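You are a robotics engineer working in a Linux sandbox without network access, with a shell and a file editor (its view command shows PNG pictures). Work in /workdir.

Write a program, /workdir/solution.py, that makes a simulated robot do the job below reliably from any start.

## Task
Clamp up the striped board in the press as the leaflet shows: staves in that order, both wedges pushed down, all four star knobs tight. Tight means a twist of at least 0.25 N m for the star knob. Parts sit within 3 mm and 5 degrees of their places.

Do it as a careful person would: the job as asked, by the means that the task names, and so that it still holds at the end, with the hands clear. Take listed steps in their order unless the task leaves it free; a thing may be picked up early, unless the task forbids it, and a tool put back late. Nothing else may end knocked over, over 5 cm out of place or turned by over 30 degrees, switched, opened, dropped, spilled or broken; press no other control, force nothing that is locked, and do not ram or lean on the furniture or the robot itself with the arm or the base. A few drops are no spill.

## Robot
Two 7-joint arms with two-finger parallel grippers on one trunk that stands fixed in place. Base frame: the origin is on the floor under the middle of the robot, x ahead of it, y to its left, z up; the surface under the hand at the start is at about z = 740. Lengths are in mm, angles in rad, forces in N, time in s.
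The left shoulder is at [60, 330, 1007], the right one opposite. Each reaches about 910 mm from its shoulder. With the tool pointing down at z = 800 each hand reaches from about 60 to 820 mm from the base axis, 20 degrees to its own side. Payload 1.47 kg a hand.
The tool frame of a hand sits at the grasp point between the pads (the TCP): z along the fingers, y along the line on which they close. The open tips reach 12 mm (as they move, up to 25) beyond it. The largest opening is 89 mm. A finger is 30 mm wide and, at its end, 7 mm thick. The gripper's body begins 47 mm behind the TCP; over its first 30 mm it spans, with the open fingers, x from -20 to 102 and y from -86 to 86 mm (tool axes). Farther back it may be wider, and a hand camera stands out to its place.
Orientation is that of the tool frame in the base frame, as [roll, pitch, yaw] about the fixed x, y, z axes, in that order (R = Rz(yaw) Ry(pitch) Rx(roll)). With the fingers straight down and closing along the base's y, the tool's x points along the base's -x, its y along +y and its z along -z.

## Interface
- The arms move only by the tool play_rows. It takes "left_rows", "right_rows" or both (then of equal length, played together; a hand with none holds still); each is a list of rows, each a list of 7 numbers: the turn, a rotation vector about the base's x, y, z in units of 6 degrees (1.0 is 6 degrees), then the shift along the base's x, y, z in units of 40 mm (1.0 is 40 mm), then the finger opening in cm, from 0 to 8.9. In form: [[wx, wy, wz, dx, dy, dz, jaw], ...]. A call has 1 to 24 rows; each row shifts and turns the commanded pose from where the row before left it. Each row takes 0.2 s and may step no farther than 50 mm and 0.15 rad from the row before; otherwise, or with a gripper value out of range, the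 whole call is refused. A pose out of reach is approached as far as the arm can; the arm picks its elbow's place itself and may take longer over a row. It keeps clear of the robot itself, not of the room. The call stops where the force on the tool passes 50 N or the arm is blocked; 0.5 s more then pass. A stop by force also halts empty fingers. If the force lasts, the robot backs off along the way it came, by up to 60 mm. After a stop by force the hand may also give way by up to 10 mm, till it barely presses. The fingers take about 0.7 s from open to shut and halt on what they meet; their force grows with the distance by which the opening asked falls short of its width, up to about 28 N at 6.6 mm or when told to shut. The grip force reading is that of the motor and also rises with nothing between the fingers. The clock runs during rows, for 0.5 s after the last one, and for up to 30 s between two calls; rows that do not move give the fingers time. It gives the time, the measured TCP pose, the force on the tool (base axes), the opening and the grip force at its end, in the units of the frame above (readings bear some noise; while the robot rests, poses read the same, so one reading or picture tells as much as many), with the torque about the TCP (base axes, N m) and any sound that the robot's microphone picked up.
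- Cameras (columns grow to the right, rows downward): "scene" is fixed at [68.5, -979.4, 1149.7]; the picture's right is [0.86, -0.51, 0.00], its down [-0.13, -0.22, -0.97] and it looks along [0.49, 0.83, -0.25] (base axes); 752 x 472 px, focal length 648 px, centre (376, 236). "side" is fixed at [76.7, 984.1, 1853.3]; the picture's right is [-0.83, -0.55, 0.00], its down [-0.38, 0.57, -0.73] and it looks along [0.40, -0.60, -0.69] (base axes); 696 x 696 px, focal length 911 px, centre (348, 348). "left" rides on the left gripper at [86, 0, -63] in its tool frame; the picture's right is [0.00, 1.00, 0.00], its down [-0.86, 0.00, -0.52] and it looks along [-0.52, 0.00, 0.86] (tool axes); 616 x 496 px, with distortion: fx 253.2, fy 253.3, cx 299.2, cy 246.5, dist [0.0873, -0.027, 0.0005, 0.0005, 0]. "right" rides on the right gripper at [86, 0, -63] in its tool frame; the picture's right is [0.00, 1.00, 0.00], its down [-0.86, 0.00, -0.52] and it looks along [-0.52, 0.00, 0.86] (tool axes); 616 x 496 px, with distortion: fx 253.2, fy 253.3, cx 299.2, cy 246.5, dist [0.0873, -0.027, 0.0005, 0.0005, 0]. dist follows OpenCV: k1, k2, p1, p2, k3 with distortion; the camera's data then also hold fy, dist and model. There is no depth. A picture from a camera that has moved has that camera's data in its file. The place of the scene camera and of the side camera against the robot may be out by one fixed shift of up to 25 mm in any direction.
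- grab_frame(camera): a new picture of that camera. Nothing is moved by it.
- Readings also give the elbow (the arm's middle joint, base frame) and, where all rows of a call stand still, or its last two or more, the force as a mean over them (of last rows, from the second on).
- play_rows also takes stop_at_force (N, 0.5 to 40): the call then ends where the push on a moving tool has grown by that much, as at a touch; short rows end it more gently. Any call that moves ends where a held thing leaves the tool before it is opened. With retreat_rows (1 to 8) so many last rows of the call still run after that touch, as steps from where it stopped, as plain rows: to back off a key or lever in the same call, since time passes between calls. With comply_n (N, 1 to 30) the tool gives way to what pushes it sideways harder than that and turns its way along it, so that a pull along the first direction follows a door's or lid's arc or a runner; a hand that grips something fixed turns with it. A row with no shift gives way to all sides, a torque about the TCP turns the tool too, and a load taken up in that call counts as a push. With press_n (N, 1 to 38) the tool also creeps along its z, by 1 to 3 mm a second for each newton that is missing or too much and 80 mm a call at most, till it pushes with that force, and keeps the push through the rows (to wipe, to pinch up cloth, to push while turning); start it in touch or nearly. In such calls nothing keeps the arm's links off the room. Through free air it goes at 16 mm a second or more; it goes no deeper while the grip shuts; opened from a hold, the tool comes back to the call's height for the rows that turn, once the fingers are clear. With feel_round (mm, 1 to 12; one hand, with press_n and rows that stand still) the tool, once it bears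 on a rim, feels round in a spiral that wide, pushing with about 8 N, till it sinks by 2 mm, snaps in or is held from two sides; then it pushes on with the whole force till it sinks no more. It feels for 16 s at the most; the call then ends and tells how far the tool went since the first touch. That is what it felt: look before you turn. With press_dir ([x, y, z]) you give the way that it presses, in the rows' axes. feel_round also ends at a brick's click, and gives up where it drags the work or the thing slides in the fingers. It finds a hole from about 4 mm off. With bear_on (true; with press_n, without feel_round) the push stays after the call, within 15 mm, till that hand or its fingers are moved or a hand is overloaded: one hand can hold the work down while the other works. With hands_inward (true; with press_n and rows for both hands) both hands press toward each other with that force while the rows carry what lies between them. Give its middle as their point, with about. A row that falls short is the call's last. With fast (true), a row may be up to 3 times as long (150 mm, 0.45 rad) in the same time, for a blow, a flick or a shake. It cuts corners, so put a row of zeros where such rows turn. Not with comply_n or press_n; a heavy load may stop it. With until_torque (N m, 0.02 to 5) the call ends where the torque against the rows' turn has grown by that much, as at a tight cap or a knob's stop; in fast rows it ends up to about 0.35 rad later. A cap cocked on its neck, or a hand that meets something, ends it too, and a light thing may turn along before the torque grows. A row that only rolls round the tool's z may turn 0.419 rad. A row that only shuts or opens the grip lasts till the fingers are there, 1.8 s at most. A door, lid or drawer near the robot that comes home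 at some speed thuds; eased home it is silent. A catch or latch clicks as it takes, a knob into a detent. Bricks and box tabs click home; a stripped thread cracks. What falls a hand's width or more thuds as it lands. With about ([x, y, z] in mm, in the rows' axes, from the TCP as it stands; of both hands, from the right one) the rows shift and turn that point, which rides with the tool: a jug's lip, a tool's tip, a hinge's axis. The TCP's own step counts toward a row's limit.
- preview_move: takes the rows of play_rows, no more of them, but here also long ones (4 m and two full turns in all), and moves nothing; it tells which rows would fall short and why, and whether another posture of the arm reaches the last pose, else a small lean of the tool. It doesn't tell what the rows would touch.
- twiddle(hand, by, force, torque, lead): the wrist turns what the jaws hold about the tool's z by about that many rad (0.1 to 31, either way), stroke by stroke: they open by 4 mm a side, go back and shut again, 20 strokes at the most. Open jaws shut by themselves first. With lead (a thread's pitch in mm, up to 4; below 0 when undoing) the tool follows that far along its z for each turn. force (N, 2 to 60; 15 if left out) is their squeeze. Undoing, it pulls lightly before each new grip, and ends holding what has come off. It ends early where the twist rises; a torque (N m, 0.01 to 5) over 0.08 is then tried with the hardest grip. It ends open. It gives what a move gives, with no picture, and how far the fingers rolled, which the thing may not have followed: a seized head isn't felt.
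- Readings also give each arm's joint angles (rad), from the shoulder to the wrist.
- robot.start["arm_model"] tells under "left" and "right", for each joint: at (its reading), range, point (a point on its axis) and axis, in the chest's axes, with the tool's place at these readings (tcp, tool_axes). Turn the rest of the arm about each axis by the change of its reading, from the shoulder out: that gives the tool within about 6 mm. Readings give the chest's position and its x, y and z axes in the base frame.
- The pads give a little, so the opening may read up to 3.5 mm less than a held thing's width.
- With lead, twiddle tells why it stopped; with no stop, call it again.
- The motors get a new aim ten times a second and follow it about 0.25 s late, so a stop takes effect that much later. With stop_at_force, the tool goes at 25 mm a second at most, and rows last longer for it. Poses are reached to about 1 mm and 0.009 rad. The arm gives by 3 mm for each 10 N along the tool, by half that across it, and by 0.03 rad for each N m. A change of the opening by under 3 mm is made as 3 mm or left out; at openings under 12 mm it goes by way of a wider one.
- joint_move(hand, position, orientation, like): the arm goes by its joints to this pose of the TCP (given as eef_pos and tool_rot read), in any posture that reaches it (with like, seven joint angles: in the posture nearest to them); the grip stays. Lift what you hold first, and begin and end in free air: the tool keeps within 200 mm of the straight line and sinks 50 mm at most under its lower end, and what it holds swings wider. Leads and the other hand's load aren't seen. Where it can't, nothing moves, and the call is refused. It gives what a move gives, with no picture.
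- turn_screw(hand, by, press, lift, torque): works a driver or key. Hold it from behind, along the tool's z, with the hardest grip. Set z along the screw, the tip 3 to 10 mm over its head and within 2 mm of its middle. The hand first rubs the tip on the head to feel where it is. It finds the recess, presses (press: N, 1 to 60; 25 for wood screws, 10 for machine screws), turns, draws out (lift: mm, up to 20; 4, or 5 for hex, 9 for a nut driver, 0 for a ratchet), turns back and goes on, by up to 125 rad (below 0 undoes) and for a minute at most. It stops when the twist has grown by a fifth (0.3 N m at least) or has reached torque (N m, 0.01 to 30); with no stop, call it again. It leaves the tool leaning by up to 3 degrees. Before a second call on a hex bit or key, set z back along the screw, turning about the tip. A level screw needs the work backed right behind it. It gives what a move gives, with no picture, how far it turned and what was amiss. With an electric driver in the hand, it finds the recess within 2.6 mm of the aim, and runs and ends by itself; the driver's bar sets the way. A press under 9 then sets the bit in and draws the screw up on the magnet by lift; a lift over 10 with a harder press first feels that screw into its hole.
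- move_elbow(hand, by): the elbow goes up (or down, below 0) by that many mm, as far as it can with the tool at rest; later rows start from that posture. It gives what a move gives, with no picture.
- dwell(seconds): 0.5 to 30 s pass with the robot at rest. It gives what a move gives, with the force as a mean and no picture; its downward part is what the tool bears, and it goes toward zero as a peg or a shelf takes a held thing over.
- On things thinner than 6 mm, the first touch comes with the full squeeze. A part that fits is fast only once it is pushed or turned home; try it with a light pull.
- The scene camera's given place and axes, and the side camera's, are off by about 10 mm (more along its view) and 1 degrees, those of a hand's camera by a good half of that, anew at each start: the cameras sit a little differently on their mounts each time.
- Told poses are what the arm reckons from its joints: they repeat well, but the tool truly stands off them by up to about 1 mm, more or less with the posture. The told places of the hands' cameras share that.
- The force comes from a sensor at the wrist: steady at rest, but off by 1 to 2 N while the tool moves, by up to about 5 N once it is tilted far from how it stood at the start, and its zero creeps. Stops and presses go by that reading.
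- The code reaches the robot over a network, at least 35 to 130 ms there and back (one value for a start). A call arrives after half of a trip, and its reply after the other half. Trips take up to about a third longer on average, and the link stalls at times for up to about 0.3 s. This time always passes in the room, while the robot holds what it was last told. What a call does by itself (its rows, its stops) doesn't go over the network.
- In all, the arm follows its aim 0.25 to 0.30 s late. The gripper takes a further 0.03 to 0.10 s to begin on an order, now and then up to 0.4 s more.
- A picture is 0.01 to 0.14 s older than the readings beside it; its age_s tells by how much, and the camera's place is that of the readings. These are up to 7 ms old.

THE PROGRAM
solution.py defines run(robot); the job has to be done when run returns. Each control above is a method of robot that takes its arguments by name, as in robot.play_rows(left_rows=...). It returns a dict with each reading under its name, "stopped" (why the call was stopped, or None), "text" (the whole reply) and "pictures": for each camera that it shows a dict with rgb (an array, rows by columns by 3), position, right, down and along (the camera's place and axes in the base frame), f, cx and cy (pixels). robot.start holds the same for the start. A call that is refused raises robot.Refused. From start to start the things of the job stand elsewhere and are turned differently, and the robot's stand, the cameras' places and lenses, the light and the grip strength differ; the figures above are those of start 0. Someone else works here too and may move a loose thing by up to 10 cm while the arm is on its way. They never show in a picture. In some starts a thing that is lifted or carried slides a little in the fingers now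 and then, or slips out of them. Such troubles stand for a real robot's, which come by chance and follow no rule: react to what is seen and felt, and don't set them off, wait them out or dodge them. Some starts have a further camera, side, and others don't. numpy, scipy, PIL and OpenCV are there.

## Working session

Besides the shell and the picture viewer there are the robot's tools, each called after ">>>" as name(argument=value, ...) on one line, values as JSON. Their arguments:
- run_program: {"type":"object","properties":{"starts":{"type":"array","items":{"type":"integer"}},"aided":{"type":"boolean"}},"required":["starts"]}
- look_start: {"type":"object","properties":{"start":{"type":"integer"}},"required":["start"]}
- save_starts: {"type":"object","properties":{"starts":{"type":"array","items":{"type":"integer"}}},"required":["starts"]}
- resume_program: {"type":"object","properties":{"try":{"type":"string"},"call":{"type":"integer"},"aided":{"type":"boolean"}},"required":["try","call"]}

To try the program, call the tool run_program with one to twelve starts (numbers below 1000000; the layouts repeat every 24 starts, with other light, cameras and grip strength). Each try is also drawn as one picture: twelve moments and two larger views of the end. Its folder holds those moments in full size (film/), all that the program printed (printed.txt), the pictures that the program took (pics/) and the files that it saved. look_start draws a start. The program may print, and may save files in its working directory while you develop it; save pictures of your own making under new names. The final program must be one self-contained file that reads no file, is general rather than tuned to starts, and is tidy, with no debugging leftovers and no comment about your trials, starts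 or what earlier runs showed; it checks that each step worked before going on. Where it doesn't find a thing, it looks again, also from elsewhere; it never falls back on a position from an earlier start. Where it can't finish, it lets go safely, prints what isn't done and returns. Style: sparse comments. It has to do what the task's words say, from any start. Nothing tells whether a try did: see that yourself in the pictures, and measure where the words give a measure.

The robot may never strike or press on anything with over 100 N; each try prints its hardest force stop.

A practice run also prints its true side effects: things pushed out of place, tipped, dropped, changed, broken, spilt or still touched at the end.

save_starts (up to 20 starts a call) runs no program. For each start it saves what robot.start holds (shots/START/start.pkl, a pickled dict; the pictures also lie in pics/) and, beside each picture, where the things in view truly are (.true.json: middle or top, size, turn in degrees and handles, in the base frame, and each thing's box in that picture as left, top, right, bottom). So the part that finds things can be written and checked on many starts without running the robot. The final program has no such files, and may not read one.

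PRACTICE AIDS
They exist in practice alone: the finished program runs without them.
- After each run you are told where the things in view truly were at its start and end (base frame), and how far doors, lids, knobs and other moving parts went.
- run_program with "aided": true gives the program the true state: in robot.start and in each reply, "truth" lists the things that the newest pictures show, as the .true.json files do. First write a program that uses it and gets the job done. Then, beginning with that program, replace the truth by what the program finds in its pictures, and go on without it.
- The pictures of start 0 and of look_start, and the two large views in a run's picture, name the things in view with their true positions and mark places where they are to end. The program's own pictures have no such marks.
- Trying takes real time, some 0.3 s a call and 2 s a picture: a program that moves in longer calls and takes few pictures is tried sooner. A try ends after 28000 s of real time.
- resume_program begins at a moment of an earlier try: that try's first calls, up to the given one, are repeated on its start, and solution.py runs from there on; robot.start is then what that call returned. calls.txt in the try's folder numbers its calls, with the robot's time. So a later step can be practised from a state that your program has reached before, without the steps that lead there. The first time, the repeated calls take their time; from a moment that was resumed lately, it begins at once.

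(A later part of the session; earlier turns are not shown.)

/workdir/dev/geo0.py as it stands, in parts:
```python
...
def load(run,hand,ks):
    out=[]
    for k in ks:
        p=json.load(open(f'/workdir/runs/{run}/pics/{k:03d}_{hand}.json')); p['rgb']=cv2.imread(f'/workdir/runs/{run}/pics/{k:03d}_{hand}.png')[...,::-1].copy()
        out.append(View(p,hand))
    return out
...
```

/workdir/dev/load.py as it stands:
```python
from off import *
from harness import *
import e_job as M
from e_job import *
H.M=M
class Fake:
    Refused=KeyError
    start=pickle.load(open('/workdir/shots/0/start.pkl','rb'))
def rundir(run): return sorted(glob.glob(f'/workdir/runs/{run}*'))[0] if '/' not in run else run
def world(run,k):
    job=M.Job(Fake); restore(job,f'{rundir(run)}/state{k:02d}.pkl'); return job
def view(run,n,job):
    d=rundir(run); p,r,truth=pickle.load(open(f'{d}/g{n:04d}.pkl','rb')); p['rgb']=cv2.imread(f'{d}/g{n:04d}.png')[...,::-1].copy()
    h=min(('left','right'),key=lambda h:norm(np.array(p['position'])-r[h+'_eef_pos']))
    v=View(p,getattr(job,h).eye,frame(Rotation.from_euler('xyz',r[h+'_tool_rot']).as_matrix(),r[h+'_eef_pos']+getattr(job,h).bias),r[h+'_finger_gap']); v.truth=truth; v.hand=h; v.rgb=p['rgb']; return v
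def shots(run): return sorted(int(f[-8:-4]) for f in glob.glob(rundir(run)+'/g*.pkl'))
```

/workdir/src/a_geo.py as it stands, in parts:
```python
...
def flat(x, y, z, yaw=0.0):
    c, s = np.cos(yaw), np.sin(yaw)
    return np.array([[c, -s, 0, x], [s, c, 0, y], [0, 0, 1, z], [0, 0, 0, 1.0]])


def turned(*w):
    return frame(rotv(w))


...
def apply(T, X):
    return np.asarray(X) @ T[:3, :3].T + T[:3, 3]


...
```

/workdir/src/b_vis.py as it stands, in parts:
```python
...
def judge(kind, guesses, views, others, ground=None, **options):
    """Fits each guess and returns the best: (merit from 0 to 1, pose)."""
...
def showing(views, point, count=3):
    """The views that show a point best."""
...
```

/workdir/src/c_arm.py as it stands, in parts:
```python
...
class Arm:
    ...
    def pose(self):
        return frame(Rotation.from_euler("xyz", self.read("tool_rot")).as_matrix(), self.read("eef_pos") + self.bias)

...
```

```bash
cd /workdir; sed -n 75,285p src/a_geo.py
```

```text
def mean_on_table(poses):
    mean = np.mean(poses, 0)
    return flat(*mean[:2, 3], TABLE, heading(mean[:3, 0]))


def difference(A, B):
    """How far apart two poses are: (mm, rad)."""
    return norm(A[:3, 3] - B[:3, 3]), norm(logv(A[:3, :3] @ B[:3, :3].T))


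def apply(T, X):
    return np.asarray(X) @ T[:3, :3].T + T[:3, 3]


def wrap(angle, period=2 * pi):
    return (angle + period / 2) % period - period / 2


def heading(v):
    return np.arctan2(v[..., 1], v[..., 0])


def ramp(x, zero, one):
    return np.clip((x - zero) / (one - zero), 0, 1)


def circle(x, y, z, r, n=16):
    a = np.arange(n) * 2 * pi / n
    return np.c_[x + r * np.cos(a), y + r * np.sin(a), np.full(n, z)]


class Shape:
    """Edges to fit to pictures, convex solids that hide what is behind them, and boxes for clearance."""

    def __init__(self):
        self.ends, self.normals, self.weights = np.zeros((0, 2, 3)), np.zeros((0, 2, 3)), np.zeros(0)
        self.solids, self.corners = [], []
        self.box_poses, self.box_halves = np.zeros((0, 4, 4)), np.zeros((0, 3))

    def edges(self, a, b, n0, n1, weight):
        if weight:
            self.ends = np.r_[self.ends, np.stack([a, b], 1)]
            self.normals = np.r_[self.normals, np.stack(np.broadcast_arrays(n0, n1, a)[:2], 1)]
            self.weights = np.r_[self.weights, np.full(len(a), weight)]

    def prism(self, low, high, weights=(0.3, 1, 1), solid=True):
        """Corners run anticlockwise; the weights are those of the foot, side and top edges."""
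        low, high = np.array(low, float), np.array(high, float)
        low2, high2 = np.roll(low, -1, 0), np.roll(high, -1, 0)
        sides = np.cross(low2 - low, high - low)
        sides /= norm(sides, axis=1)[:, None]
        up = np.array([0, 0, 1.0])
        self.edges(low, low2, sides, -up, weights[0])
        self.edges(low, high, sides, np.roll(sides, 1, 0), weights[1])
        self.edges(high, high2, sides, up, weights[2])
        if solid:
            self.solids.append((np.r_[sides, [-up, up]], np.r_[(sides * low).sum(1), -low[0, 2], high[0, 2]]))
            self.corners.append(np.r_[low, high])
        return self

    def room(self, x0, x1, y0, y1, z0, z1, pose=np.eye(4)):
        low, high = np.array([x0, y0, z0], float), np.array([x1, y1, z1], float)
        self.box_poses = np.r_[self.box_poses, [pose @ frame(p=(low + high) / 2)]]
        self.box_halves = np.r_[self.box_halves, [abs(high - low) / 2]]
        return self

    def box(self, x0, x1, y0, y1, z0, z1, **options):
        y0, y1 = sorted((y0, y1))
        base = [(x0, y0), (x1, y0), (x1, y1), (x0, y1)]
        self.prism([(*p, z0) for p in base], [(*p, z1) for p in base], **options)
        return self.room(x0, x1, y0, y1, z0, z1)

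    def rod(self, x, y, r, z0, z1, **options):
        self.prism(circle(x, y, z0, r), circle(x, y, z1, r), **options)
        return self.room(x - r, x + r, y - r, y + r, z0, z1)

    def mark(self, points, facing=(0, 0, 1), weight=1):
        points = np.array(points, float)
        self.edges(points, np.roll(points, -1, 0), np.array(facing, float), np.zeros(3), weight)
        return self


def press_shape():
    s = Shape().box(-208, 30, -135, 135, 0, BED).box(0, 30, -135, 135, BED, 36)
    for side, slot, stud_y in zip((-1, 1), SLOTS, BAR_Y):
        s.box(-142, 0, side * 112, side * 135, BED, 30)
        s.box(-204, -172, slot - 13, slot + 13, BED, 38)
        for cheek in (-1, 1):
            s.box(-204, -163.6, slot + cheek * 13, slot + cheek * 20, BED, 38)
        for x, foot in zip(STUD_X, (36, 25)):
            s.rod(x, stud_y, 4, foot, STUD_TOP - 1, weights=(0, 1, 0))
        s.room(STUD_X[1] - 7, STUD_X[1] + 7, stud_y - 7, stud_y + 7, BED, 25)
        s.mark(circle(-190.3, slot, 38, 3.8)).mark(circle(15, slot, 36, 3.8)).mark(circle(-196, side * 123, BED, 4.5))
    return s


def stick_shape(length, width, holes=()):
    s = Shape().box(-length / 2, length / 2, -width / 2, width / 2, -11, 11)
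    for x in holes:
        for face in (-1, 1):
            s.mark(circle(x, 0, 11 * face, 5), (0, 0, face))
    return s


def wedge_shape():
    """Its upright face looks along x."""
    foot = [(-6, -12, -25), (16, -12, -25), (16, 12, -25), (-6, 12, -25)]
    top = [(-16, -12, 25), (16, -12, 25), (16, 12, 25), (-16, 12, 25)]
    return Shape().prism(foot, top, weights=(1, 1, 1)).room(-16, 16, -12, 12, -25, 25)


def knob_shape():
    low, high = (circle(0, 0, z, 17 + 2.2 * np.cos(np.arange(48) * pi / 4), 48) for z in (-0.5, 11))
    s = Shape().prism(low, high, weights=(1, 1, 1), solid=False)
    s.prism(circle(0, 0, -0.5, 15), circle(0, 0, 11, 15), weights=(0, 0, 0))
    s.prism(circle(0, 0, -11, 9.5), circle(0, 0, -0.5, 9.5), weights=(1, 1, 0))
    for z in (-11, 11.6):
        s.mark(circle(0, 0, z, 6.2), (0, 0, np.sign(z)), 3).mark(circle(0, 0, z, 3.5), (0, 0, np.sign(z)))
    for k in range(3):
        lobes = (np.array([-2, -1, 0, 1, 2, 22, 23, 24, 25, 26]) + 8 * k) % 48
        s.prism(low[lobes], high[lobes], weights=(0, 0, 0)).room(-19, 19, -11, 11, -11, 11, flat(0, 0, 0, k * pi / 3))
    return s


def leaflet_shape():
    """Origin under the middle of the lower edge, x away from the robot."""
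    foot = [(0, -210, 0), (190, -210, 0), (190, 210, 0), (0, 210, 0)]
    ridge = [(190, -210, 265), (191, -210, 265), (191, 210, 265), (190, 210, 265)]
    s = Shape().prism(foot, ridge, weights=(0, 0, 0))
    s.mark([foot[0], foot[3], ridge[3], ridge[0]], (-0.81, 0, 0.58))
    return s.room(0, 326, -210, 210, -60, 0, turned(0, -np.arctan2(265, 190), 0))


def finger_reach(gap):
    return np.interp(gap, (0, 20, 30, 40, 60, 75, 89), (24.5, 25, 24.9, 24, 21.1, 17.3, 12.2))


def hand_shape(gap):
    """In the tool frame; the corners outline what the hand hides from its camera."""
    s, tip, inner = Shape(), finger_reach(gap), gap / 2
    for side in (-1, 1):
        s.box(-15, 15, side * inner, side * (inner + 7), tip - 42, tip, weights=(0, 0, 0))
        s.box(-11, 11, side * (inner + 7), side * (inner + 13.5), tip - 44, tip - 11, weights=(0, 0, 0))
        link = [(0, 42), (16, 42), (34, 64), (52, 68), (52, 85), (4, 85)]
        s.corners.append(np.array([(x, side * (inner + y), tip - z) for x in (-17, 17) for y, z in link]))
        s.room(-19, 19, side * inner, side * (inner + 24), tip - 58, tip - 42)
        s.room(-19, 19, side * inner, side * (64 + gap / 4), -77, tip - 58)
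    s.box(-20, 20, -45, 45, -75, -47, weights=(0, 0, 0))
    return s.room(20, 103, -28, 28, -100, -47).room(-45, 45, -64, 64, -250, -77)


def open_pads_shape():
    """The outline of the wide open pads as the hand's camera sees it."""
    s = Shape()
    for side in (-1, 1):
        a = np.array([(14.8, 52.5, -4), (-14.8, 44.7, -24), (-11, 44.7, 10), (14.8, 46, 10)]) * (1, side, 1)
        b = np.array([(14.8, 52.5, 7), (-14.8, 44.7, 6), (11, 44.7, 10), (14.8, 51, 10)]) * (1, side, 1)
        s.edges(a, b, np.array([0.7, 0, -0.7]), np.zeros(3), 1)
    return s


class Kind:
    def __init__(self, name, shape, half, twins=(np.eye(4),), sure=0.48):
        self.name, self.shape, self.half, self.long = name, shape, np.array(half, float), half[0] > 50
        self.twins = twins  # turns that map it onto itself
        self.sure = sure  # the least merit of a fit that is believed
        self.corners = np.concatenate(shape.corners + [shape.ends.reshape(-1, 3)])
        self.rests = [self.on_table(np.eye(3)), self.on_table(rotv((0, pi / 2, 0)))]  # upright, and a quarter turn from it

    def on_table(self, R):
        return frame(R, (0, 0, TABLE - (self.corners @ R[2]).min()))

    def turns_needed(self, pose):
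        """How many quarter turns in the fingers get it upright; a stick goes from its side by way of its end."""
        up = pose[2, :3]
        return (1, 2, 0)[np.argmax(abs(up))] if self.long else int(up[2] < 0.88) + int(up[2] < -0.5)

    def apart(self, A, B):
        """How far apart two of its poses are: (mm, rad)."""
        traces = np.einsum("ij,tkj,ik->t", B[:3, :3], np.array(self.twins)[:, :3, :3], A[:3, :3])
        return norm(A[:3, 3] - B[:3, 3]), np.arccos(np.clip((traces.max() - 1) / 2, -1, 1))


class Thing:
    def __init__(self, kind, pose):
        self.kind, self.pose, self.loose = kind, pose, kind not in (PRESS, LEAFLET)

    @property
    def at(self):
        return self.pose[:3, 3]

    @property
    def toppled(self):
        return self.kind.turns_needed(self.pose)


def stick(name, length, width, holes=()):
    twins = [np.eye(4)] + [turned(*w) for w in pi * np.eye(3)]
    return Kind(name, stick_shape(length, width, holes), (length / 2, width / 2, 11), twins=twins)


STAVES = {name: stick(name, 220, width) for name, width in (("walnut", 18), ("ash", 30), ("padauk", 16))}
BAR = stick("bar", 230, 30, holes=(-98, 98))
WEDGE = Kind("wedge", wedge_shape(), (16, 12, 25))
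KNOB = Kind("knob", knob_shape(), (19, 19, 11), twins=[flat(0, 0, 0, a) for a in rad(np.arange(0, 360, 10))], sure=0.6)
HOLDER = Kind("holder", Shape().box(-112.5, 112.5, -60, 60, -10, 10), (112.5, 60, 10))
PRESS = Kind("press", press_shape(), (0, 0, 0))
LEAFLET = Kind("leaflet", leaflet_shape(), (0, 0, 0))
PADS = open_pads_shape()
STOCK = {**{kind: ORDER.count(name) for name, kind in STAVES.items()}, BAR: 2, WEDGE: 2, KNOB: 4}
```

```bash
cd /workdir/dev; cat > t_wedge.py <<'EOF'
"""facing of upright wedges against the truth, by viewing angle"""
from load import *
rows=[]
for d in [d for a in sys.argv[1:] for d in sorted(glob.glob(f'/workdir/runs/{a}*'))]:
    run=os.path.basename(d); job=world(run,1)
    for n in shots(run):
        p,r,truth=pickle.load(open(f'{d}/g{n:04d}.pkl','rb'))
        ws=[t for t in truth or [] if 'wedge' in t['name'] and not t.get('tilt') and abs(t['centre'][2]-765)<1.5 and norm(np.array(t['centre'])-p['position'])<290]
        if not ws or n<36: continue
        v=view(run,n,job)
        for t in ws:
            P=flat(*t['centre'],rad(t['yaw']+90))
            if not showing([v],P[:3,3]): continue
            e=apply(inv(P),v.pose[:3,3]); m=[]
            for f in (0,pi):
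                m.append(judge(WEDGE,[P@flat(dx+1.5,1,0,f+.03) for dx in (-8,0,8)],[v],[]))
            m0=judge(WEDGE,[P@flat(8,1,0,.03)],[v],[])[0]
            rows.append((np.degrees(np.arctan2(abs(e[1]),e[2])),np.degrees(np.arctan2(e[0],e[2])),norm(e),m[0][0],m[1][0],m0,apply(inv(P),m[0][1][:3,3])[0],run[-3:],n))
for r in sorted(rows): print('side %3d ahead %4d dist %3d right %.2f wrong %.2f (from 8 off %.2f) err %.1f %s %d'%r, '<<<' if r[3]<r[4]+.08 else '')
EOF
timeout 550 python t_wedge.py 023 022 > ../tmp/wedge.txt; wc -l ../tmp/wedge.txt; grep '<<<' ../tmp/wedge.txt | head -50; echo; awk '$2>15' ../tmp/wedge.txt | wc -l; grep -h ' wedge \[' ../runs/0{18,19,2}*/log.txt | awk '{print $NF}' | tr -d ']' | sort -n | tr '\n' ' '
```

```text
161 ../tmp/wedge.txt
side   0 ahead    0 dist 221 right 0.95 wrong 0.95 (from 8 off 0.45) err -0.2 171 281 <<<
side   0 ahead   -1 dist 230 right 0.97 wrong 0.97 (from 8 off 0.98) err 0.9 159 589 <<<
side   0 ahead   -1 dist 234 right 0.98 wrong 0.98 (from 8 off 0.98) err 0.3 150 295 <<<
side   0 ahead   24 dist 206 right 0.90 wrong 0.82 (from 8 off 0.68) err 0.7 174 262 <<<
side   0 ahead    3 dist 233 right 0.99 wrong 0.99 (from 8 off 0.59) err -0.4 182 304 <<<
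side   0 ahead   24 dist 205 right 0.92 wrong 0.84 (from 8 off 0.91) err 0.6 191 289 <<<
side   0 ahead   24 dist 209 right 0.89 wrong 0.81 (from 8 off 0.50) err -0.2 166 329 <<<
side   0 ahead   24 dist 209 right 0.86 wrong 0.82 (from 8 off 0.85) err -0.1 174 303 <<<
side   0 ahead    0 dist 233 right 0.98 wrong 0.98 (from 8 off 0.52) err -0.1 182 301 <<<
side   0 ahead    0 dist 221 right 0.99 wrong 0.99 (from 8 off 0.51) err -0.2 171 351 <<<
side   0 ahead    0 dist 221 right 0.98 wrong 0.98 (from 8 off 0.51) err -0.2 171 357 <<<
side   0 ahead    0 dist 222 right 0.97 wrong 0.97 (from 8 off 0.45) err -0.1 171 354 <<<
side   0 ahead    0 dist 228 right 0.99 wrong 0.99 (from 8 off 0.99) err 0.8 159 593 <<<
side   0 ahead    0 dist 221 right 0.98 wrong 0.98 (from 8 off 0.50) err -0.1 171 360 <<<
side   0 ahead   15 dist 232 right 0.92 wrong 0.86 (from 8 off 0.60) err -0.3 159 559 <<<
side   0 ahead   -4 dist 223 right 0.98 wrong 0.98 (from 8 off 0.51) err 1.1 174 359 <<<
side   0 ahead   54 dist 261 right 0.84 wrong 0.86 (from 8 off 0.83) err -1.8 178 298 <<<
side   0 ahead   15 dist 218 right 0.96 wrong 0.92 (from 8 off 0.59) err -0.1 163 346 <<<
side   0 ahead   24 dist 204 right 0.90 wrong 0.86 (from 8 off 0.66) err 1.1 169 421 <<<
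side   0 ahead   12 dist 214 right 0.95 wrong 0.92 (from 8 off 0.61) err -0.4 169 357 <<<
side   0 ahead   16 dist 233 right 0.98 wrong 0.92 (from 8 off 0.55) err 0.1 152 292 <<<
side   1 ahead    0 dist 230 right 0.95 wrong 0.95 (from 8 off 0.46) err -0.6 159 586 <<<
side   1 ahead   15 dist 210 right 0.89 wrong 0.82 (from 8 off 0.61) err -0.1 183 287 <<<
side   1 ahead   -1 dist 208 right 0.90 wrong 0.90 (from 8 off 0.56) err 0.9 183 336 <<<
side   1 ahead    1 dist 223 right 0.88 wrong 0.88 (from 8 off 0.54) err 0.7 174 340 <<<
side   1 ahead   24 dist 214 right 0.92 wrong 0.85 (from 8 off 0.71) err -0.0 165 245 <<<
side   1 ahead    0 dist 209 right 0.92 wrong 0.92 (from 8 off 0.57) err 1.1 183 333 <<<
side   1 ahead    1 dist 210 right 0.95 wrong 0.95 (from 8 off 0.52) err -0.0 169 384 <<<
side   1 ahead    1 dist 210 right 0.95 wrong 0.95 (from 8 off 0.55) err -0.1 169 387 <<<
side   1 ahead    1 dist 210 right 0.95 wrong 0.95 (from 8 off 0.52) err -0.0 169 390 <<<
side   1 ahead    2 dist 210 right 0.94 wrong 0.94 (from 8 off 0.52) err -0.0 169 381 <<<
side   1 ahead   24 dist 199 right 0.88 wrong 0.84 (from 8 off 0.53) err 0.7 174 403 <<<
side   2 ahead   -4 dist 236 right 0.98 wrong 0.98 (from 8 off 0.64) err -1.2 178 332 <<<
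side   2 ahead   23 dist 210 right 0.89 wrong 0.82 (from 8 off 0.53) err 0.6 167 264 <<<
side   2 ahead   25 dist 204 right 0.90 wrong 0.82 (from 8 off 0.89) err 0.1 149 262 <<<
side   3 ahead   -4 dist 230 right 0.98 wrong 0.98 (from 8 off 0.43) err 0.6 174 353 <<<
side   3 ahead   -5 dist 227 right 0.99 wrong 0.98 (from 8 off 0.99) err 0.2 169 415 <<<
side   3 ahead   56 dist 274 right 0.90 wrong 0.86 (from 8 off 0.61) err -1.6 178 235 <<<
side   7 ahead   13 dist 234 right 0.94 wrong 0.87 (from 8 off 0.57) err 0.7 169 418 <<<
side   8 ahead    3 dist 243 right 0.97 wrong 0.90 (from 8 off 0.61) err -0.3 159 617 <<<
side  49 ahead  -45 dist 257 right 0.38 wrong 0.37 (from 8 off 0.00) err 0.4 152 261 <<<

74
-0.1 -0.1               0.1 0.3 0.4 0.4 0.6 0.6 0.6 0.6 0.6 0.7 0.7 0.7 0.7 0.7 0.8 0.8 0.8 0.8 0.8 0.9 0.9 0.9 0.9 1.1 1.1 1.1 1.1 1.1 1.2 1.2 1.2 1.2 1.2 1.2 1.3 1.3 1.3 1.4 1.4 1.5 1.5 1.5 1.5 1.6 1.6 1.6 1.9 2.4 3.3 3.4 4.6 5.4 7.5 8.7 grep: ../runs/018*/log.txt: No such file or directory
```

```bash
cd /workdir; grep -B3 -A8 -E ' wedge \[.* (3\.3|3\.4|4\.6|5\.4|7\.5|8\.7)\]' runs/0{19,2}*/log.txt | grep -e ' wedge' -e lower -e confirm -e 'stop_at' | sed 's/  */ /g' | cut -c6-200; awk '$2>12 && $2<40' tmp/wedge.txt | sort -k2 -n | awk '{print $2,$4,$6,$8,$10,$8-$10}' | awk '{printf "%s|", $0} NR%4==0{print ""}' | head -20
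```

```text
019_start130/log.txt- 319 472.6 . r 10 <558.8 44.4 825.8 y0.2 t44.8> F [ 0.6 0. -0.4] T 0.00 0.04 0.00 g 24.0 J0.4,1.0,0.8,1.6,1.4,-1.1,-1.1 {'stop_at_force': 4} 
019_start130/log.txt- 319 472.6 lower [0.5 0.7 0. ]
019_start130/log.txt- 320 475.6 . r 10 <560.5 44.2 817.2 y-0.0 t44.7> F [2. 0.3 0.2] T 0.01 0.09 -0.04 g 24.0 J0.4,1.0,0.8,1.6,1.4,-1.1,-1.1 {'stop_at_force': 8} stopped in row 10 (right hand): t
019_start130/log.txt: 320 475.6 wedge [0.7 0.5 3.4]
019_start130/log.txt- 324 478.8 confirm wedge 0.65 1.00 [0. 1.2 0. ] 0.00
019_start130/log.txt- 324 478.8 STEP 10 push the wedges down
019_start136/log.txt- 348 518.7 . r 10 <567.1 7.9 822.0 y-0.3 t0.3> F [-0.2 -0.3 -0.6] T 0.01 -0.01 -0.01 g 24.0 J0.6,0.6,-0.0,1.6,0.0,0.9,0.6 {'stop_at_force': 4} 
019_start136/log.txt- 348 518.7 lower [-0. -0.2 -0.3]
019_start136/log.txt- 349 521.3 . r 10 <568.6 8.6 813.6 y-0.0 t0.4> F [-0.7 -0.8 6.9] T -0.07 0.02 0.03 g 24.0 J0.6,0.6,-0.0,1.6,0.0,0.9,0.6 {'stop_at_force': 8} 
019_start136/log.txt: 349 521.3 wedge [-0. 0.5 3.3]
019_start136/log.txt- 353 524.9 confirm wedge 0.58 0.88 [-0.6 0.9 0.5] 0.02
019_start136/log.txt- 353 524.9 STEP 9 set a wedge
019_start136/log.txt- 353 524.9 plan right wedge False 14.66 <812.5 -167.7 765.0 | 0.0 0.0 -102.6> <811.9 -167.7 786.0 y-2.6 t20.0> 56.00 <370.0 30.0 765.0 | 0.0 0.0 0.0>
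023_start169/log.txt- 373 567.6 . r 10 <562.5 7.4 826.5 y0.2 t16.3> F [ 0.7 -0.2 0. ] T 0.03 0.07 0.02 g 24.0 {'stop_at_force': 4} 
023_start169/log.txt- 373 567.6 lower [-0.1 -0. -0. ]
023_start169/log.txt- 374 570.4 . r 10 <564.0 7.7 819.1 y0.0 t16.3> F [1.2 0.4 0.5] T 0.02 0.09 -0.07 g 24.0 {'stop_at_force': 8} stopped in row 10 (right hand): the force on the tool changed by 
023_start169/log.txt: 374 570.4 wedge [-0.1 0.3 4.6]
023_start169/log.txt- 378 573.9 confirm wedge 0.87 0.93 [0.5 0.3 1.3] 0.02
023_start169/log.txt- 378 573.9 STEP 9 set a wedge
023_start169/log.txt- 378 573.9 plan right wedge False 25.20 <912.9 -244.9 765.0 | 0.0 0.0 -119.4> <905.1 -245.0 786.0 y0.6 t40.0> 60.00 <430.0 60.0 765.0 | 0.0 0.0 -0.0>
023_start182/log.txt- 320 491.2 . r 10 <619.5 141.4 825.8 y0.1 t45.0> F [-0.2 0.1 -0.2] T -0.02 -0.03 -0.01 g 24.0 {'stop_at_force': 4} 
023_start182/log.txt- 320 491.2 lower [ 0.2 -0.2 -0.6]
023_start182/log.txt- 321 493.6 . r 10 <619.4 142.1 821.9 y0.0 t45.1> F [0.1 0.4 0.5] T 0.00 -0.09 -0.02 g 24.0 {'stop_at_force': 8} stopped in row 9 (right hand): the force on the tool changed b
023_start182/log.txt: 321 493.6 wedge [-1.4 0.5 7.5]
023_start182/log.txt- 325 496.8 confirm wedge 0.84 0.97 [-0.7 0.3 -0.3] 0.00
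023_start182/log.txt- 325 496.8 STEP 10 push the wedges down
023_start183/log.txt- 325 522.2 . r 10 <570.8 58.4 823.9 y0.2 t0.5> F [ 0.2 -0.8 -0.4] T 0.09 0.02 0.01 g 23.9 {'stop_at_force': 4} 
023_start183/log.txt- 325 522.2 lower [ 0.7 -0.7 0.7]
023_start183/log.txt- 326 524.6 . r 10 <570.5 58.3 816.6 y0.2 t0.6> F [-0.6 -0.7 0.1] T 0.06 0.00 -0.01 g 23.9 {'stop_at_force': 8} stopped in row 9 (right hand): the force on the tool changed by
023_start183/log.txt: 326 524.6 wedge [-1.1 -0.8 5.4]
023_start183/log.txt- 330 527.8 confirm wedge 0.56 0.90 [0.8 0.4 3.9] 0.01
023_start183/log.txt- 330 527.8 STEP 9 set a wedge
023_start183/log.txt- 330 527.8 plan right wedge False 14.44 <840.5 -370.1 765.0 | 0.0 0.0 -115.1> <839.1 -371.6 786.5 y44.9 t40.0> 54.00 <430.0 60.0 765.0 | 0.0 0.0 -0.0>
023_start187/log.txt- 425 705.5 . l 10 <565.0 192.3 823.2 y0.4 t0.1> F [ 0.8 0.2 -0.3] T -0.02 0.04 -0.02 g 24.0 {'stop_at_force': 4} 
023_start187/log.txt- 425 705.5 lower [0.5 0.3 0.4]
023_start187/log.txt- 426 707.5 . l 10 <565.3 191.9 819.5 y0.3 t0.3> F [ 0.4 0.1 -0.3] T -0.04 -0.03 -0.04 g 24.0 {'stop_at_force': 8} stopped in row 7 (left hand): the force on the tool changed 
023_start187/log.txt: 426 707.5 wedge [-0.7 -0.1 8.7]
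023_start187/log.txt- 430 711.0 confirm wedge 0.53 0.73 [ 0.7 -0.9 -0.1] 0.00
023_start187/log.txt- 430 711.0 STEP 10 push the wedges down
13 -19 240 0.95 0.74 0.21|14 -7 236 0.94 0.78 0.16|16 -24 234 0.85 0.68 0.17|17 -2 241 0.93 0.81 0.12|
20 4 220 0.92 0.81 0.11|21 10 222 0.84 0.66 0.18|23 13 222 0.90 0.73 0.17|24 10 228 0.87 0.66 0.21|
24 39 270 0.87 0.64 0.23|25 41 260 0.88 0.63 0.25|26 -27 268 0.90 0.69 0.21|27 13 190 0.88 0.65 0.23|
28 2 232 0.86 0.70 0.16|28 22 255 0.87 0.61 0.26|28 36 171 0.79 0.44 0.35|28 -25 236 0.92 0.64 0.28|
28 -38 274 0.88 0.51 0.37|29 24 241 0.88 0.57 0.31|29 -26 240 0.89 0.63 0.26|30 12 188 0.88 0.63 0.25|
30 44 249 0.80 0.54 0.26|30 49 281 0.84 0.57 0.27|32 37 180 0.74 0.40 0.34|33 16 243 0.96 0.65 0.31|
33 16 260 0.94 0.68 0.26|33 37 171 0.74 0.42 0.32|33 50 280 0.87 0.56 0.31|33 -17 201 0.81 0.58 0.23|
36 38 180 0.71 0.44 0.27|
```

```bash
cd /workdir/dev; cat > t_wedge2.py <<'EOF'
"""placed wedges: right way against wrong way"""
from load import *
rows=[]
for d in [d for a in sys.argv[1:] for d in sorted(glob.glob(f'/workdir/runs/{a}*'))]:
    run=os.path.basename(d); job=world(run,11)
    for n in shots(run):
        p,r,truth=pickle.load(open(f'{d}/g{n:04d}.pkl','rb'))
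        ws=[t for t in truth or [] if 'wedge' in t['name'] and abs(t['centre'][2]-785)<3.5 and abs(abs(t['yaw'])-90)<3 and norm(np.array(t['centre'])-p['position'])<230]
        if not ws or n<36: continue
        v=view(run,n,job)
        for t in ws:
            w=min([x for x in job.things if x.kind is WEDGE],key=lambda x:norm(x.at-t['centre']))
            if norm(w.at-t['centre'])>12: continue
            P=w.pose
            if not showing([v],P[:3,3]): continue
            e=apply(inv(P),v.pose[:3,3]); others=[x for x in job.things if x is not w and not x.loose]
            m=[judge(WEDGE,[G],[v],others,sigma=(1.5,1.5,3,1,1,1),reaches=(5,4,3,2))[0] for G in (P, P@flat(5,0,2,pi)@turned(0,-rad(11.3),0))]
            rows.append((np.degrees(np.arctan2(abs(e[1]),e[2])),np.degrees(np.arctan2(e[0],e[2])),norm(e),*m,t['yaw'],run[-3:],n))
for r in sorted(rows): print('side %3d ahead %4d dist %3d right %.2f wrong %.2f yaw %d %s %d'%r, '<<<' if (r[3]-r[4])*-np.sign(r[5])<.05 else '')
EOF
timeout 550 python t_wedge2.py 023_start182 023_start187 023_start171 023_start169 > ../tmp/wedge2.txt; wc -l ../tmp/wedge2.txt; cat ../tmp/wedge2.txt | awk '{print $2,$4,$6,$8,$10,$12,$13,$15}' | awk '{printf "%s|", $0} NR%3==0{print ""}' | head -40
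```

```text
63 ../tmp/wedge2.txt
0 31 174 0.79 0.70 -90 171 |0 29 173 0.83 0.71 -90 182 |0 29 175 0.77 0.76 -90 187 <<<|
0 4 208 0.96 0.51 90 182 <<<|0 -38 192 0.73 0.40 -90 169 |0 15 219 0.79 0.54 90 187 <<<|
0 -30 158 0.85 0.49 -90 169 |1 -17 228 0.98 0.71 -90 182 |1 18 182 0.92 0.62 -90 169 |
1 -26 179 0.89 0.61 -90 169 |1 30 165 0.91 0.72 -90 169 |2 27 176 0.73 0.62 90 187 <<<|
2 30 160 0.75 0.73 -90 171 <<<|2 3 202 0.96 0.56 -90 169 |2 -31 169 0.87 0.53 -90 182 |
3 -28 191 0.90 0.58 -90 182 |3 -28 199 0.89 0.58 -90 171 |4 -30 197 0.91 0.56 -90 187 |
4 -31 177 0.83 0.51 -90 171 |4 -33 175 0.86 0.48 -90 187 |4 -22 200 0.94 0.58 -90 169 |
8 -41 219 0.79 0.50 -90 171 |9 2 221 0.94 0.53 -90 182 |9 -35 211 0.62 0.57 90 182 <<<|
10 -13 210 0.92 0.57 -90 169 |11 -48 222 0.81 0.51 -90 182 |12 -39 214 0.83 0.44 -90 169 |
13 -13 213 0.95 0.61 -90 169 |14 -40 209 0.83 0.44 -90 182 |15 -40 210 0.69 0.48 90 182 <<<|
15 18 226 0.84 0.43 -90 169 |16 -13 231 0.94 0.50 -90 171 |16 0 210 0.91 0.44 -90 169 |
17 -35 216 0.88 0.48 -90 182 |18 -42 218 0.84 0.42 -90 182 |19 -43 218 0.85 0.40 -90 182 |
20 3 215 0.85 0.38 -90 169 |21 4 224 0.90 0.45 -90 182 |24 -28 205 0.43 0.37 90 182 <<<|
24 2 200 0.89 0.43 -90 182 |26 -35 192 0.75 0.00 -90 182 |26 -26 196 0.79 0.00 -90 169 |
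28 -31 186 0.49 0.37 90 182 <<<|28 -28 220 0.80 0.00 -90 171 |29 30 183 0.77 0.48 -90 169 |
29 -30 218 0.45 0.36 90 187 <<<|29 -38 210 0.79 0.00 -90 169 |29 0 223 0.72 0.00 90 187 <<<|
30 27 198 0.86 0.50 -90 187 |30 0 224 0.82 0.00 -90 171 |30 -30 178 0.75 0.00 -90 169 |
31 -29 207 0.67 0.42 -90 169 |31 -12 230 0.89 0.45 -90 171 |32 -31 201 0.79 0.34 -90 171 |
32 33 170 0.83 0.40 -90 169 |33 30 184 0.84 0.41 -90 171 |33 -33 200 0.43 0.00 90 187 <<<|
35 32 178 0.87 0.42 -90 187 |37 34 170 0.83 0.00 -90 171 |40 -12 217 0.47 0.00 90 182 <<<|
45 -14 199 0.00 0.00 90 182 <<<|47 -43 218 0.77 0.36 -90 182 |61 -57 219 0.55 0.00 -90 187 |
```

```bash
cd /workdir/dev; sed -i 's/P@flat(5,0,2,pi)@turned(0,-rad(11.3),0)/P@flat(5,0,1,pi)@turned(0,rad(11.3),0)/' t_wedge2.py; timeout 550 python t_wedge2.py 023_start182 023_start187 023_start171 023_start169 > ../tmp/wedge2.txt; wc -l ../tmp/wedge2.txt; cat ../tmp/wedge2.txt | awk '{print $2,$4,$6,$8,$10,$12,$13,$15}' | awk '{printf "%s|", $0} NR%3==0{print ""}' | head -40
```

```text
63 ../tmp/wedge2.txt
0 31 174 0.79 0.61 -90 171 |0 29 173 0.83 0.75 -90 182 |0 29 175 0.77 0.70 -90 187 |
0 4 208 0.96 0.82 90 182 <<<|0 -38 192 0.73 0.45 -90 169 |0 15 219 0.79 0.88 90 187 |
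0 -30 158 0.85 0.78 -90 169 |1 -17 228 0.98 0.88 -90 182 |1 18 182 0.92 0.77 -90 169 |
1 -26 179 0.89 0.81 -90 169 |1 30 165 0.91 0.74 -90 169 |2 27 176 0.73 0.88 90 187 |
2 30 160 0.75 0.63 -90 171 |2 3 202 0.96 0.83 -90 169 |2 -31 169 0.87 0.79 -90 182 |
3 -28 191 0.90 0.83 -90 182 |3 -28 199 0.89 0.83 -90 171 |4 -30 197 0.91 0.83 -90 187 |
4 -31 177 0.83 0.71 -90 171 |4 -33 175 0.86 0.71 -90 187 |4 -22 200 0.94 0.85 -90 169 |
8 -41 219 0.79 0.74 -90 171 |9 2 221 0.94 0.81 -90 182 |9 -35 211 0.62 0.86 90 182 |
10 -13 210 0.92 0.84 -90 169 |11 -48 222 0.81 0.64 -90 182 |12 -39 214 0.83 0.68 -90 169 |
13 -13 213 0.95 0.85 -90 169 |14 -40 209 0.83 0.76 -90 182 |15 -40 210 0.69 0.77 90 182 |
15 18 226 0.84 0.70 -90 169 |16 -13 231 0.94 0.80 -90 171 |16 0 210 0.91 0.82 -90 169 |
17 -35 216 0.88 0.69 -90 182 |18 -42 218 0.84 0.67 -90 182 |19 -43 218 0.85 0.63 -90 182 |
20 3 215 0.85 0.59 -90 169 |21 4 224 0.90 0.68 -90 182 |24 -28 205 0.43 0.80 90 182 |
24 2 200 0.89 0.60 -90 182 |26 -35 192 0.75 0.66 -90 182 |26 -26 196 0.79 0.57 -90 169 |
28 -31 186 0.49 0.79 90 182 |28 -28 220 0.80 0.64 -90 171 |29 30 183 0.77 0.58 -90 169 |
29 -30 218 0.45 0.84 90 187 |29 -38 210 0.79 0.68 -90 169 |29 0 223 0.72 0.80 90 187 |
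30 27 198 0.86 0.54 -90 187 |30 0 224 0.82 0.86 -90 171 <<<|30 -30 178 0.75 0.53 -90 169 |
31 -29 207 0.67 0.57 -90 169 |31 -12 230 0.89 0.70 -90 171 |32 -31 201 0.79 0.51 -90 171 |
32 33 170 0.83 0.54 -90 169 |33 30 184 0.84 0.54 -90 171 |33 -33 200 0.43 0.77 90 187 |
35 32 178 0.87 0.53 -90 187 |37 34 170 0.83 0.55 -90 171 |40 -12 217 0.47 0.69 90 182 |
45 -14 199 0.00 0.00 90 182 <<<|47 -43 218 0.77 0.58 -90 182 |61 -57 219 0.55 0.44 -90 187 |
```

```bash
cd /workdir; cp -r src tmp/src_bak5; cat dev/ed.py; cat src/c_arm.py | sed -n 1,155p
```

```text
def sub(path,old,new,count=1):
    s=open(path).read(); assert old in s,(path,old); open(path,'w').write(s.replace(old,new) if count==0 else s.replace(old,new,count))
def between(path,a,b,new):
    s=open(path).read(); i=s.index(a); j=s.index(b,i) if b else len(s); open(path,'w').write(s[:i]+new+s[j:])
G,V,A,P,J=['/workdir/src/'+n+'.py' for n in('a_geo','b_vis','c_arm','d_plan','e_job')]
from b_vis import *
# ---------------------------------------------------------------- arms

DOWN = np.diag([1.0, -1, -1, 1])


class Trouble(Exception):
    """A step did not go as it should."""


def tool_pose(x, y, z, yaw=0.0, tilt=0.0):
    """Fingers down, camera towards yaw; a tilt points the fingers that way too and raises the camera."""
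    return flat(x, y, z, yaw) @ turned(0, -tilt, 0) @ DOWN


def yaw_and_swing(T):
    """Splits tool poses into a yaw and a turn about a level axis that leans the tool."""
    z = T[..., :3, 2]
    lean = np.arccos(np.clip(-z[..., 2], -1, 1)) / np.maximum(np.hypot(z[..., 0], z[..., 1]), 1e-9)
    yaw = np.arctan2(T[..., 1, 0] + T[..., 0, 1], T[..., 0, 0] - T[..., 1, 1])
    return yaw, np.stack([z[..., 1] * lean, -z[..., 0] * lean], -1)


class Arm:
    STRETCH, TWIST = 640, rad(138)  # limits: wrist from the shoulder, yaw from the arm's bearing

    def __init__(self, robot, side, readings):
        self.robot, self.side, self.readings, self.eye = robot, side, readings, Eye()
        self.sign = 1 if side == "left" else -1
        self.shoulder = np.array(robot.start["chest position"]) + robot.start["arm_model"][side]["point"][0]
        self.opening, self.bias = 89.0, np.zeros(3)
        self.sync()

    def read(self, name):
        return np.array(self.readings[f"{self.side}_{name}"], float)

    @property
    def pose(self):
        return frame(Rotation.from_euler("xyz", self.read("tool_rot")).as_matrix(), self.read("eef_pos") + self.bias)

    @property
    def target(self):
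        return self.pose_at(self.aim)

    @property
    def gap(self):
        return float(self.read("finger_gap"))

    def bearing(self, T):
        return heading(T[..., :3, 3] - self.shoulder)

    def twist(self, T):
        return wrap(yaw_and_swing(T)[0] - self.bearing(T))

    def stretch(self, T):
        offset, z = T[..., :3, 3] - self.shoulder, T[..., :3, 2]
        along = (offset * z).sum(-1)
        return np.hypot(along - 246.8, norm(offset - along[..., None] * z, axis=-1) - 76)

    def reaches(self, T):
        near = norm((T[..., :3, 3] - 246.8 * T[..., :3, 2] - self.shoulder)[..., :2], axis=-1)
        near = near < 235 + 150 * ramp(T[..., 2, 2], -0.75, -0.35)
        outward = abs(wrap(heading(T[..., :3, 2]) - self.bearing(T))) < 1
        upright = T[..., 2, 2] < np.where(outward, -0.24, -0.75)
        return (self.stretch(T) < self.STRETCH) & (abs(self.twist(T)) < self.TWIST) & ~near & upright

    def within_reach(self, T):
        """The pose, drawn in towards the shoulder as far as it has to be."""
        T = T.copy()
        while self.stretch(T) > self.STRETCH + 2 and norm(T[:2, 3] - self.shoulder[:2]) > 300:
            T[:2, 3] -= 0.004 * (T[:2, 3] - self.shoulder[:2])
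        return T

    def coordinates(self, T, twist=0.0):
        """Position, yaw and swing; the yaw is unwound to suit the wrist joint."""
        yaw, swing = yaw_and_swing(T)
        middle = self.bearing(T) + twist
        return np.r_[T[:3, 3], middle + wrap(yaw - middle), swing]

    @staticmethod
    def pose_at(q):
        return frame(rotv((q[4], q[5], 0)), q[:3]) @ flat(0, 0, 0, q[3]) @ DOWN

    def sync(self):
        self.aim = self.coordinates(self.pose, self.sign * self.read("joint angles")[6])

    def steps(self, start, poses, stride=40, turn=0.13):
        """Coordinates from start on through the poses."""
        path = [start]
        for T in poses:
            a, b = path[-1], self.coordinates(T)
            n = int(np.ceil(max(norm((b - a)[:3]) / stride, norm((b - a)[3:]) / turn, 1e-3)))
            path += [a + (b - a) * k / n for k in range(1, n + 1)]
        return path

    def go(self, *poses, opening=None, stride=40, turn=0.13, pause=0, **options):
        """Moves through the poses. Returns why it was stopped, or None."""
        self.opening = self.opening if opening is None else float(np.clip(opening, 0, 89))
        path = self.steps(self.aim, poses, stride, turn)
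        path += [path[-1]] * pause
        turns = [self.pose_at(q)[:3, :3] for q in path]
        rows = [[*logv(R1 @ R0.T) / rad(6), *(q1 - q0)[:3] / 40, self.opening / 10]
                for q0, q1, R0, R1 in zip(path, path[1:], turns, turns[1:])]
        for i in range(0, len(rows), 24):
            self.readings.update(self.robot.play_rows(**{f"{self.side}_rows": rows[i:i + 24]}, **options))
            if self.readings["stopped"]:
                break
        self.aim = path[-1]
        shift, turn = difference(self.pose, self.target)
        if self.readings["stopped"] or shift > 5 or turn > 0.04:
            self.sync()
        return self.readings["stopped"]

    def settle(self, T):
        """Goes to a pose and corrects the aim for where the arm really stands."""
        for gain in (0.8, 0.6, 0.5, 0):
            if self.go(T, stride=12):
                raise Trouble("the hand was stopped on its way")
            miss = self.coordinates(self.pose) - self.aim
            if norm(miss[:2]) < 0.55 and abs(miss[2]) < 0.9 and abs(miss[3]) < 0.005:
                break
            self.aim = self.aim + gain * miss
        note("settle", miss[:3], miss[3:] * 100)

    def rise(self, height):
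        return self.go(self.within_reach(raised(self.target, height)), stride=18)

    def touch(self, shift, force, stride=1.0):
        """Moves by a shift until something stops the hand. Returns whether it did."""
        return bool(self.go(frame(p=shift) @ self.target, stride=stride, stop_at_force=force))

    def lift_elbow(self):
        """The elbow drifts sideways as the arm works, and would run a shoulder joint to its end."""
        wrist = (self.pose[:3, 3] - 246.8 * self.pose[:3, 2] - self.shoulder)[:2]
        elbow = (self.read("elbow") - self.shoulder)[:2]
        if abs(wrist[0] * elbow[1] - wrist[1] * elbow[0]) > 65 * norm(wrist):
            self.readings.update(self.robot.move_elbow(hand=self.side, by=300))
            self.sync()

    def tangled(self):
        """Leaning the hand far can flip the wrist or the shoulder over, which spoils the arm's reach."""
        return abs(self.read("joint angles")[[2, 4]]).max() > 1.7

    def untangle(self, T):
        usual = [-self.sign * self.bearing(T), 0.1, 0, 1.9, 0, 1.2, self.sign * self.twist(T)]
        self.readings.update(self.robot.joint_move(hand=self.side, position=(T[:3, 3] - self.bias).tolist(), like=list(map(float, usual)),
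                                                   orientation=Rotation.from_matrix(T[:3, :3]).as_euler("xyz").tolist()))
        self.sync()

    def grip(self, opening):
        self.go(opening=opening, pause=1)

    def look(self):
        self.go(pause=1)
        return View(self.robot.grab_frame(camera=self.side)["pictures"][self.side], self.eye, self.pose, self.gap)
```

```bash
cd /workdir; grep -n -e STEP -e TROUBLE runs/023_start183/log.txt | tail -12 | cut -c1-150; awk '/STEP 11/{f=1} f' runs/023_start183/log.txt | grep -v -e ' \. ' -e settle -e travel -e ' view ' | sed 's/  */ /g' | cut -c1-170 | head -70
```

```text
588: 345  551.1 TROUBLE the wedge slipped out
589: 345  551.1 STEP 9 set a wedge
626: 369  590.8 TROUBLE the fingers met something on their way down
627: 369  590.8 STEP 9 set a wedge
781: 463  730.8 STEP 10 push the wedges down
822: 487  779.2 STEP 11 lay a bar
971: 584  915.5 TROUBLE the bar did not go over the studs
972: 584  915.5 STEP 11 lay a bar
1149: 700 1079.5 TROUBLE the bar did not go over the studs
1150: 700 1079.5 STEP 11 lay a bar
1341: 825 1248.9 TROUBLE the bar did not go over the studs
1342: 825 1248.9 STEP 11 lay a bar
 487 779.2 STEP 11 lay a bar
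 487 779.2 plan right bar True 1.69 <649.3 -139.9 751.0 | 0.0 0.0 1.5> <672.3 -139.3 769.9 y1.5 t4.0> 52.00 <648.0 5.7 791.0 | 0.0 0.0 0.1>
 491 783.7 update holder 0.47 <663.0 -265.2 750.0 | 0.0 0.0 0.6> [-1.4 -4.1 0. ]
 491 783.7 update bar 0.92 <652.4 -135.7 751.0 | 0.0 0.0 1.2> [3.2 4.2 0. ]
 491 783.7 update knob 0.78 <680.2 -230.7 771.0 | 0.0 0.0 30.5> [ 2.4 -3.5 0. ]
 491 783.7 found holder 0.59 <670.3 -265.1 750.0 | 0.0 0.0 0.6> 0.29
 498 793.1 gap 30.10 30.00
 503 797.8 hold 0.65 <1.0 1.5 -0.0 | -0.0 0.0 0.2> 0.91 <0.4 2.1 3.9 | -0.1 0.5 0.1> slid
 503 797.8 local press 0.60 150.65 <0.4 -0.8 0.0 | 0.0 0.0 -0.3>
 506 804.9 lower [0.9 0.4 3.5]
 511 811.3 lower [ 0.5 -0. 39.6]
 517 817.3 lower [ 1.1 0.2 37.9]
 521 825.1 lower [ 0. -0.1 3.4]
 526 831.6 lower [ 0.4 0.2 39.5]
 530 839.4 lower [0.3 0.3 3.5]
 533 845.1 lower [-0.2 -0.1 33.9]
 539 852.2 lower [ 0.9 0.3 39.5]
 544 857.2 lower [ 0.6 1.2 37.5]
 548 865.2 lower [-0.1 0.1 3.5]
 551 869.9 lower [ 0. 0.1 39.4]
 556 878.6 lower [0.5 0.9 3.5]
 562 885.9 lower [ 0.4 0.2 39. ]
 565 889.3 lower [ 0.1 -0. 39.4]
 568 892.8 lower [ 0.1 0.5 39.6]
 573 901.2 lower [0. 0.4 3.3]
 576 906.0 lower [-0.3 -0.1 39.5]
 579 909.6 lower [-0.2 0.5 37.6]
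 583 914.2 lower [ 0.1 -0.4 32.5]
 584 915.5 TROUBLE the bar did not go over the studs
 584 915.5 STEP 11 lay a bar
 588 919.8 hold 0.67 <0.3 -0.0 -0.0 | 0.0 -0.0 0.5> 0.94 <0.7 0.2 1.7 | 0.0 3.3 0.0> slid
 588 919.8 local press 0.52 259.51 <1.1 0.1 0.0 | 0.0 0.0 -0.1>
 594 927.1 lower [-0.5 -0.2 5.3]
 596 929.4 dropped bar <400.0 90.0 751.3 | -0.3 0.1 60.0>
 606 942.3 located bar 0.82 <401.3 89.5 748.9 | 0.0 0.0 -119.8>
 606 942.3 plan right bar True 1.69 <424.7 -147.2 751.0 | 0.0 0.0 82.4> <427.8 -124.4 769.9 y82.4 t4.0> 52.00 <648.0 5.7 791.0 | 0.0 0.0 0.1>
 609 949.8 update bar 0.91 <423.5 -142.9 751.0 | 0.0 0.0 82.1> [-1.3 4.3 0. ]
 614 956.8 gap 30.10 30.00
 619 963.2 hold 0.47 <0.4 1.5 -0.0 | 0.0 -0.0 0.3> 0.89 <0.8 2.1 4.0 | -0.1 0.4 0.2> slid
 619 963.2 local press 0.57 151.24 <0.4 -0.9 0.0 | 0.0 0.0 -0.2>
 621 966.0 lower [ 0.3 -0.3 38.5]
 627 972.0 lower [ 0.5 0.2 39.6]
 630 975.3 lower [ 0.1 -0. 39.5]
 634 983.2 lower [0.2 0.1 3.8]
 639 989.6 lower [ 0.3 0.3 39.6]
 644 998.3 lower [0. 0.3 3.5]
 647 1006.8 lower [ 0.2 -0.4 3.5]
 652 1013.3 lower [ 0.6 -0.3 39.4]
 655 1016.6 lower [-0.3 0.2 39.6]
 658 1023.6 lower [0.3 0.1 3.5]
 661 1028.5 lower [ 0.3 0.4 39.6]
 665 1036.4 lower [0.5 0.8 3.6]
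 671 1043.7 lower [ 0.2 -0.2 39.3]
 676 1048.7 lower [ 0.2 0.7 39.6]
 681 1053.8 lower [ 0.5 0.4 39.6]
 685 1061.7 lower [ 0.3 -0.2 3.4]
 688 1066.7 lower [ 0.2 -0.3 39.5]
 693 1071.7 lower [ 0.8 0. 39.3]
 699 1078.3 lower [ 0.1 -0.7 30.7]
 700 1079.5 TROUBLE the bar did not go over the studs
 700 1079.5 STEP 11 lay a bar
 704 1084.1 hold 0.63 <0.0 -0.1 -0.0 | -0.0 -0.0 0.3> 0.94 <0.7 0.3 1.9 | 0.0 4.0 -0.1> slid
 704 1084.1 local press 0.81 28.50 <0.5 0.6 0.0 | 0.0 0.0 -0.0>
 707 1086.4 hold 0.95 <-0.0 0.0 0.0 | -0.0 -0.0 0.0> 0.95 <0.0 0.0 0.0 | 0.0 0.0 0.0> 
 707 1086.4 local press 0.80 30.31 <0.5 0.4 0.0 | 0.0 0.0 -0.0>
 712 1092.7 lower [0.7 0.4 4.7]
 714 1095.0 dropped bar <400.0 -90.0 751.9 | -0.2 0.4 60.0>
 724 1107.5 located bar 0.80 <399.5 -92.0 754.4 y-120.2 t0.0>
 724 1107.5 plan right bar True 1.69 <401.3 89.5 748.9 | 0.0 0.0 -119.8> <412.8 109.5 767.8 y60.2 t4.0> 52.00 <648.0 5.7 791.0 | 0.0 0.0 0.1>
 728 1115.8 update bar 0.89 <400.0 88.7 748.9 | 0.0 0.0 -119.8> [-1.3 -0.8 0. ]
```

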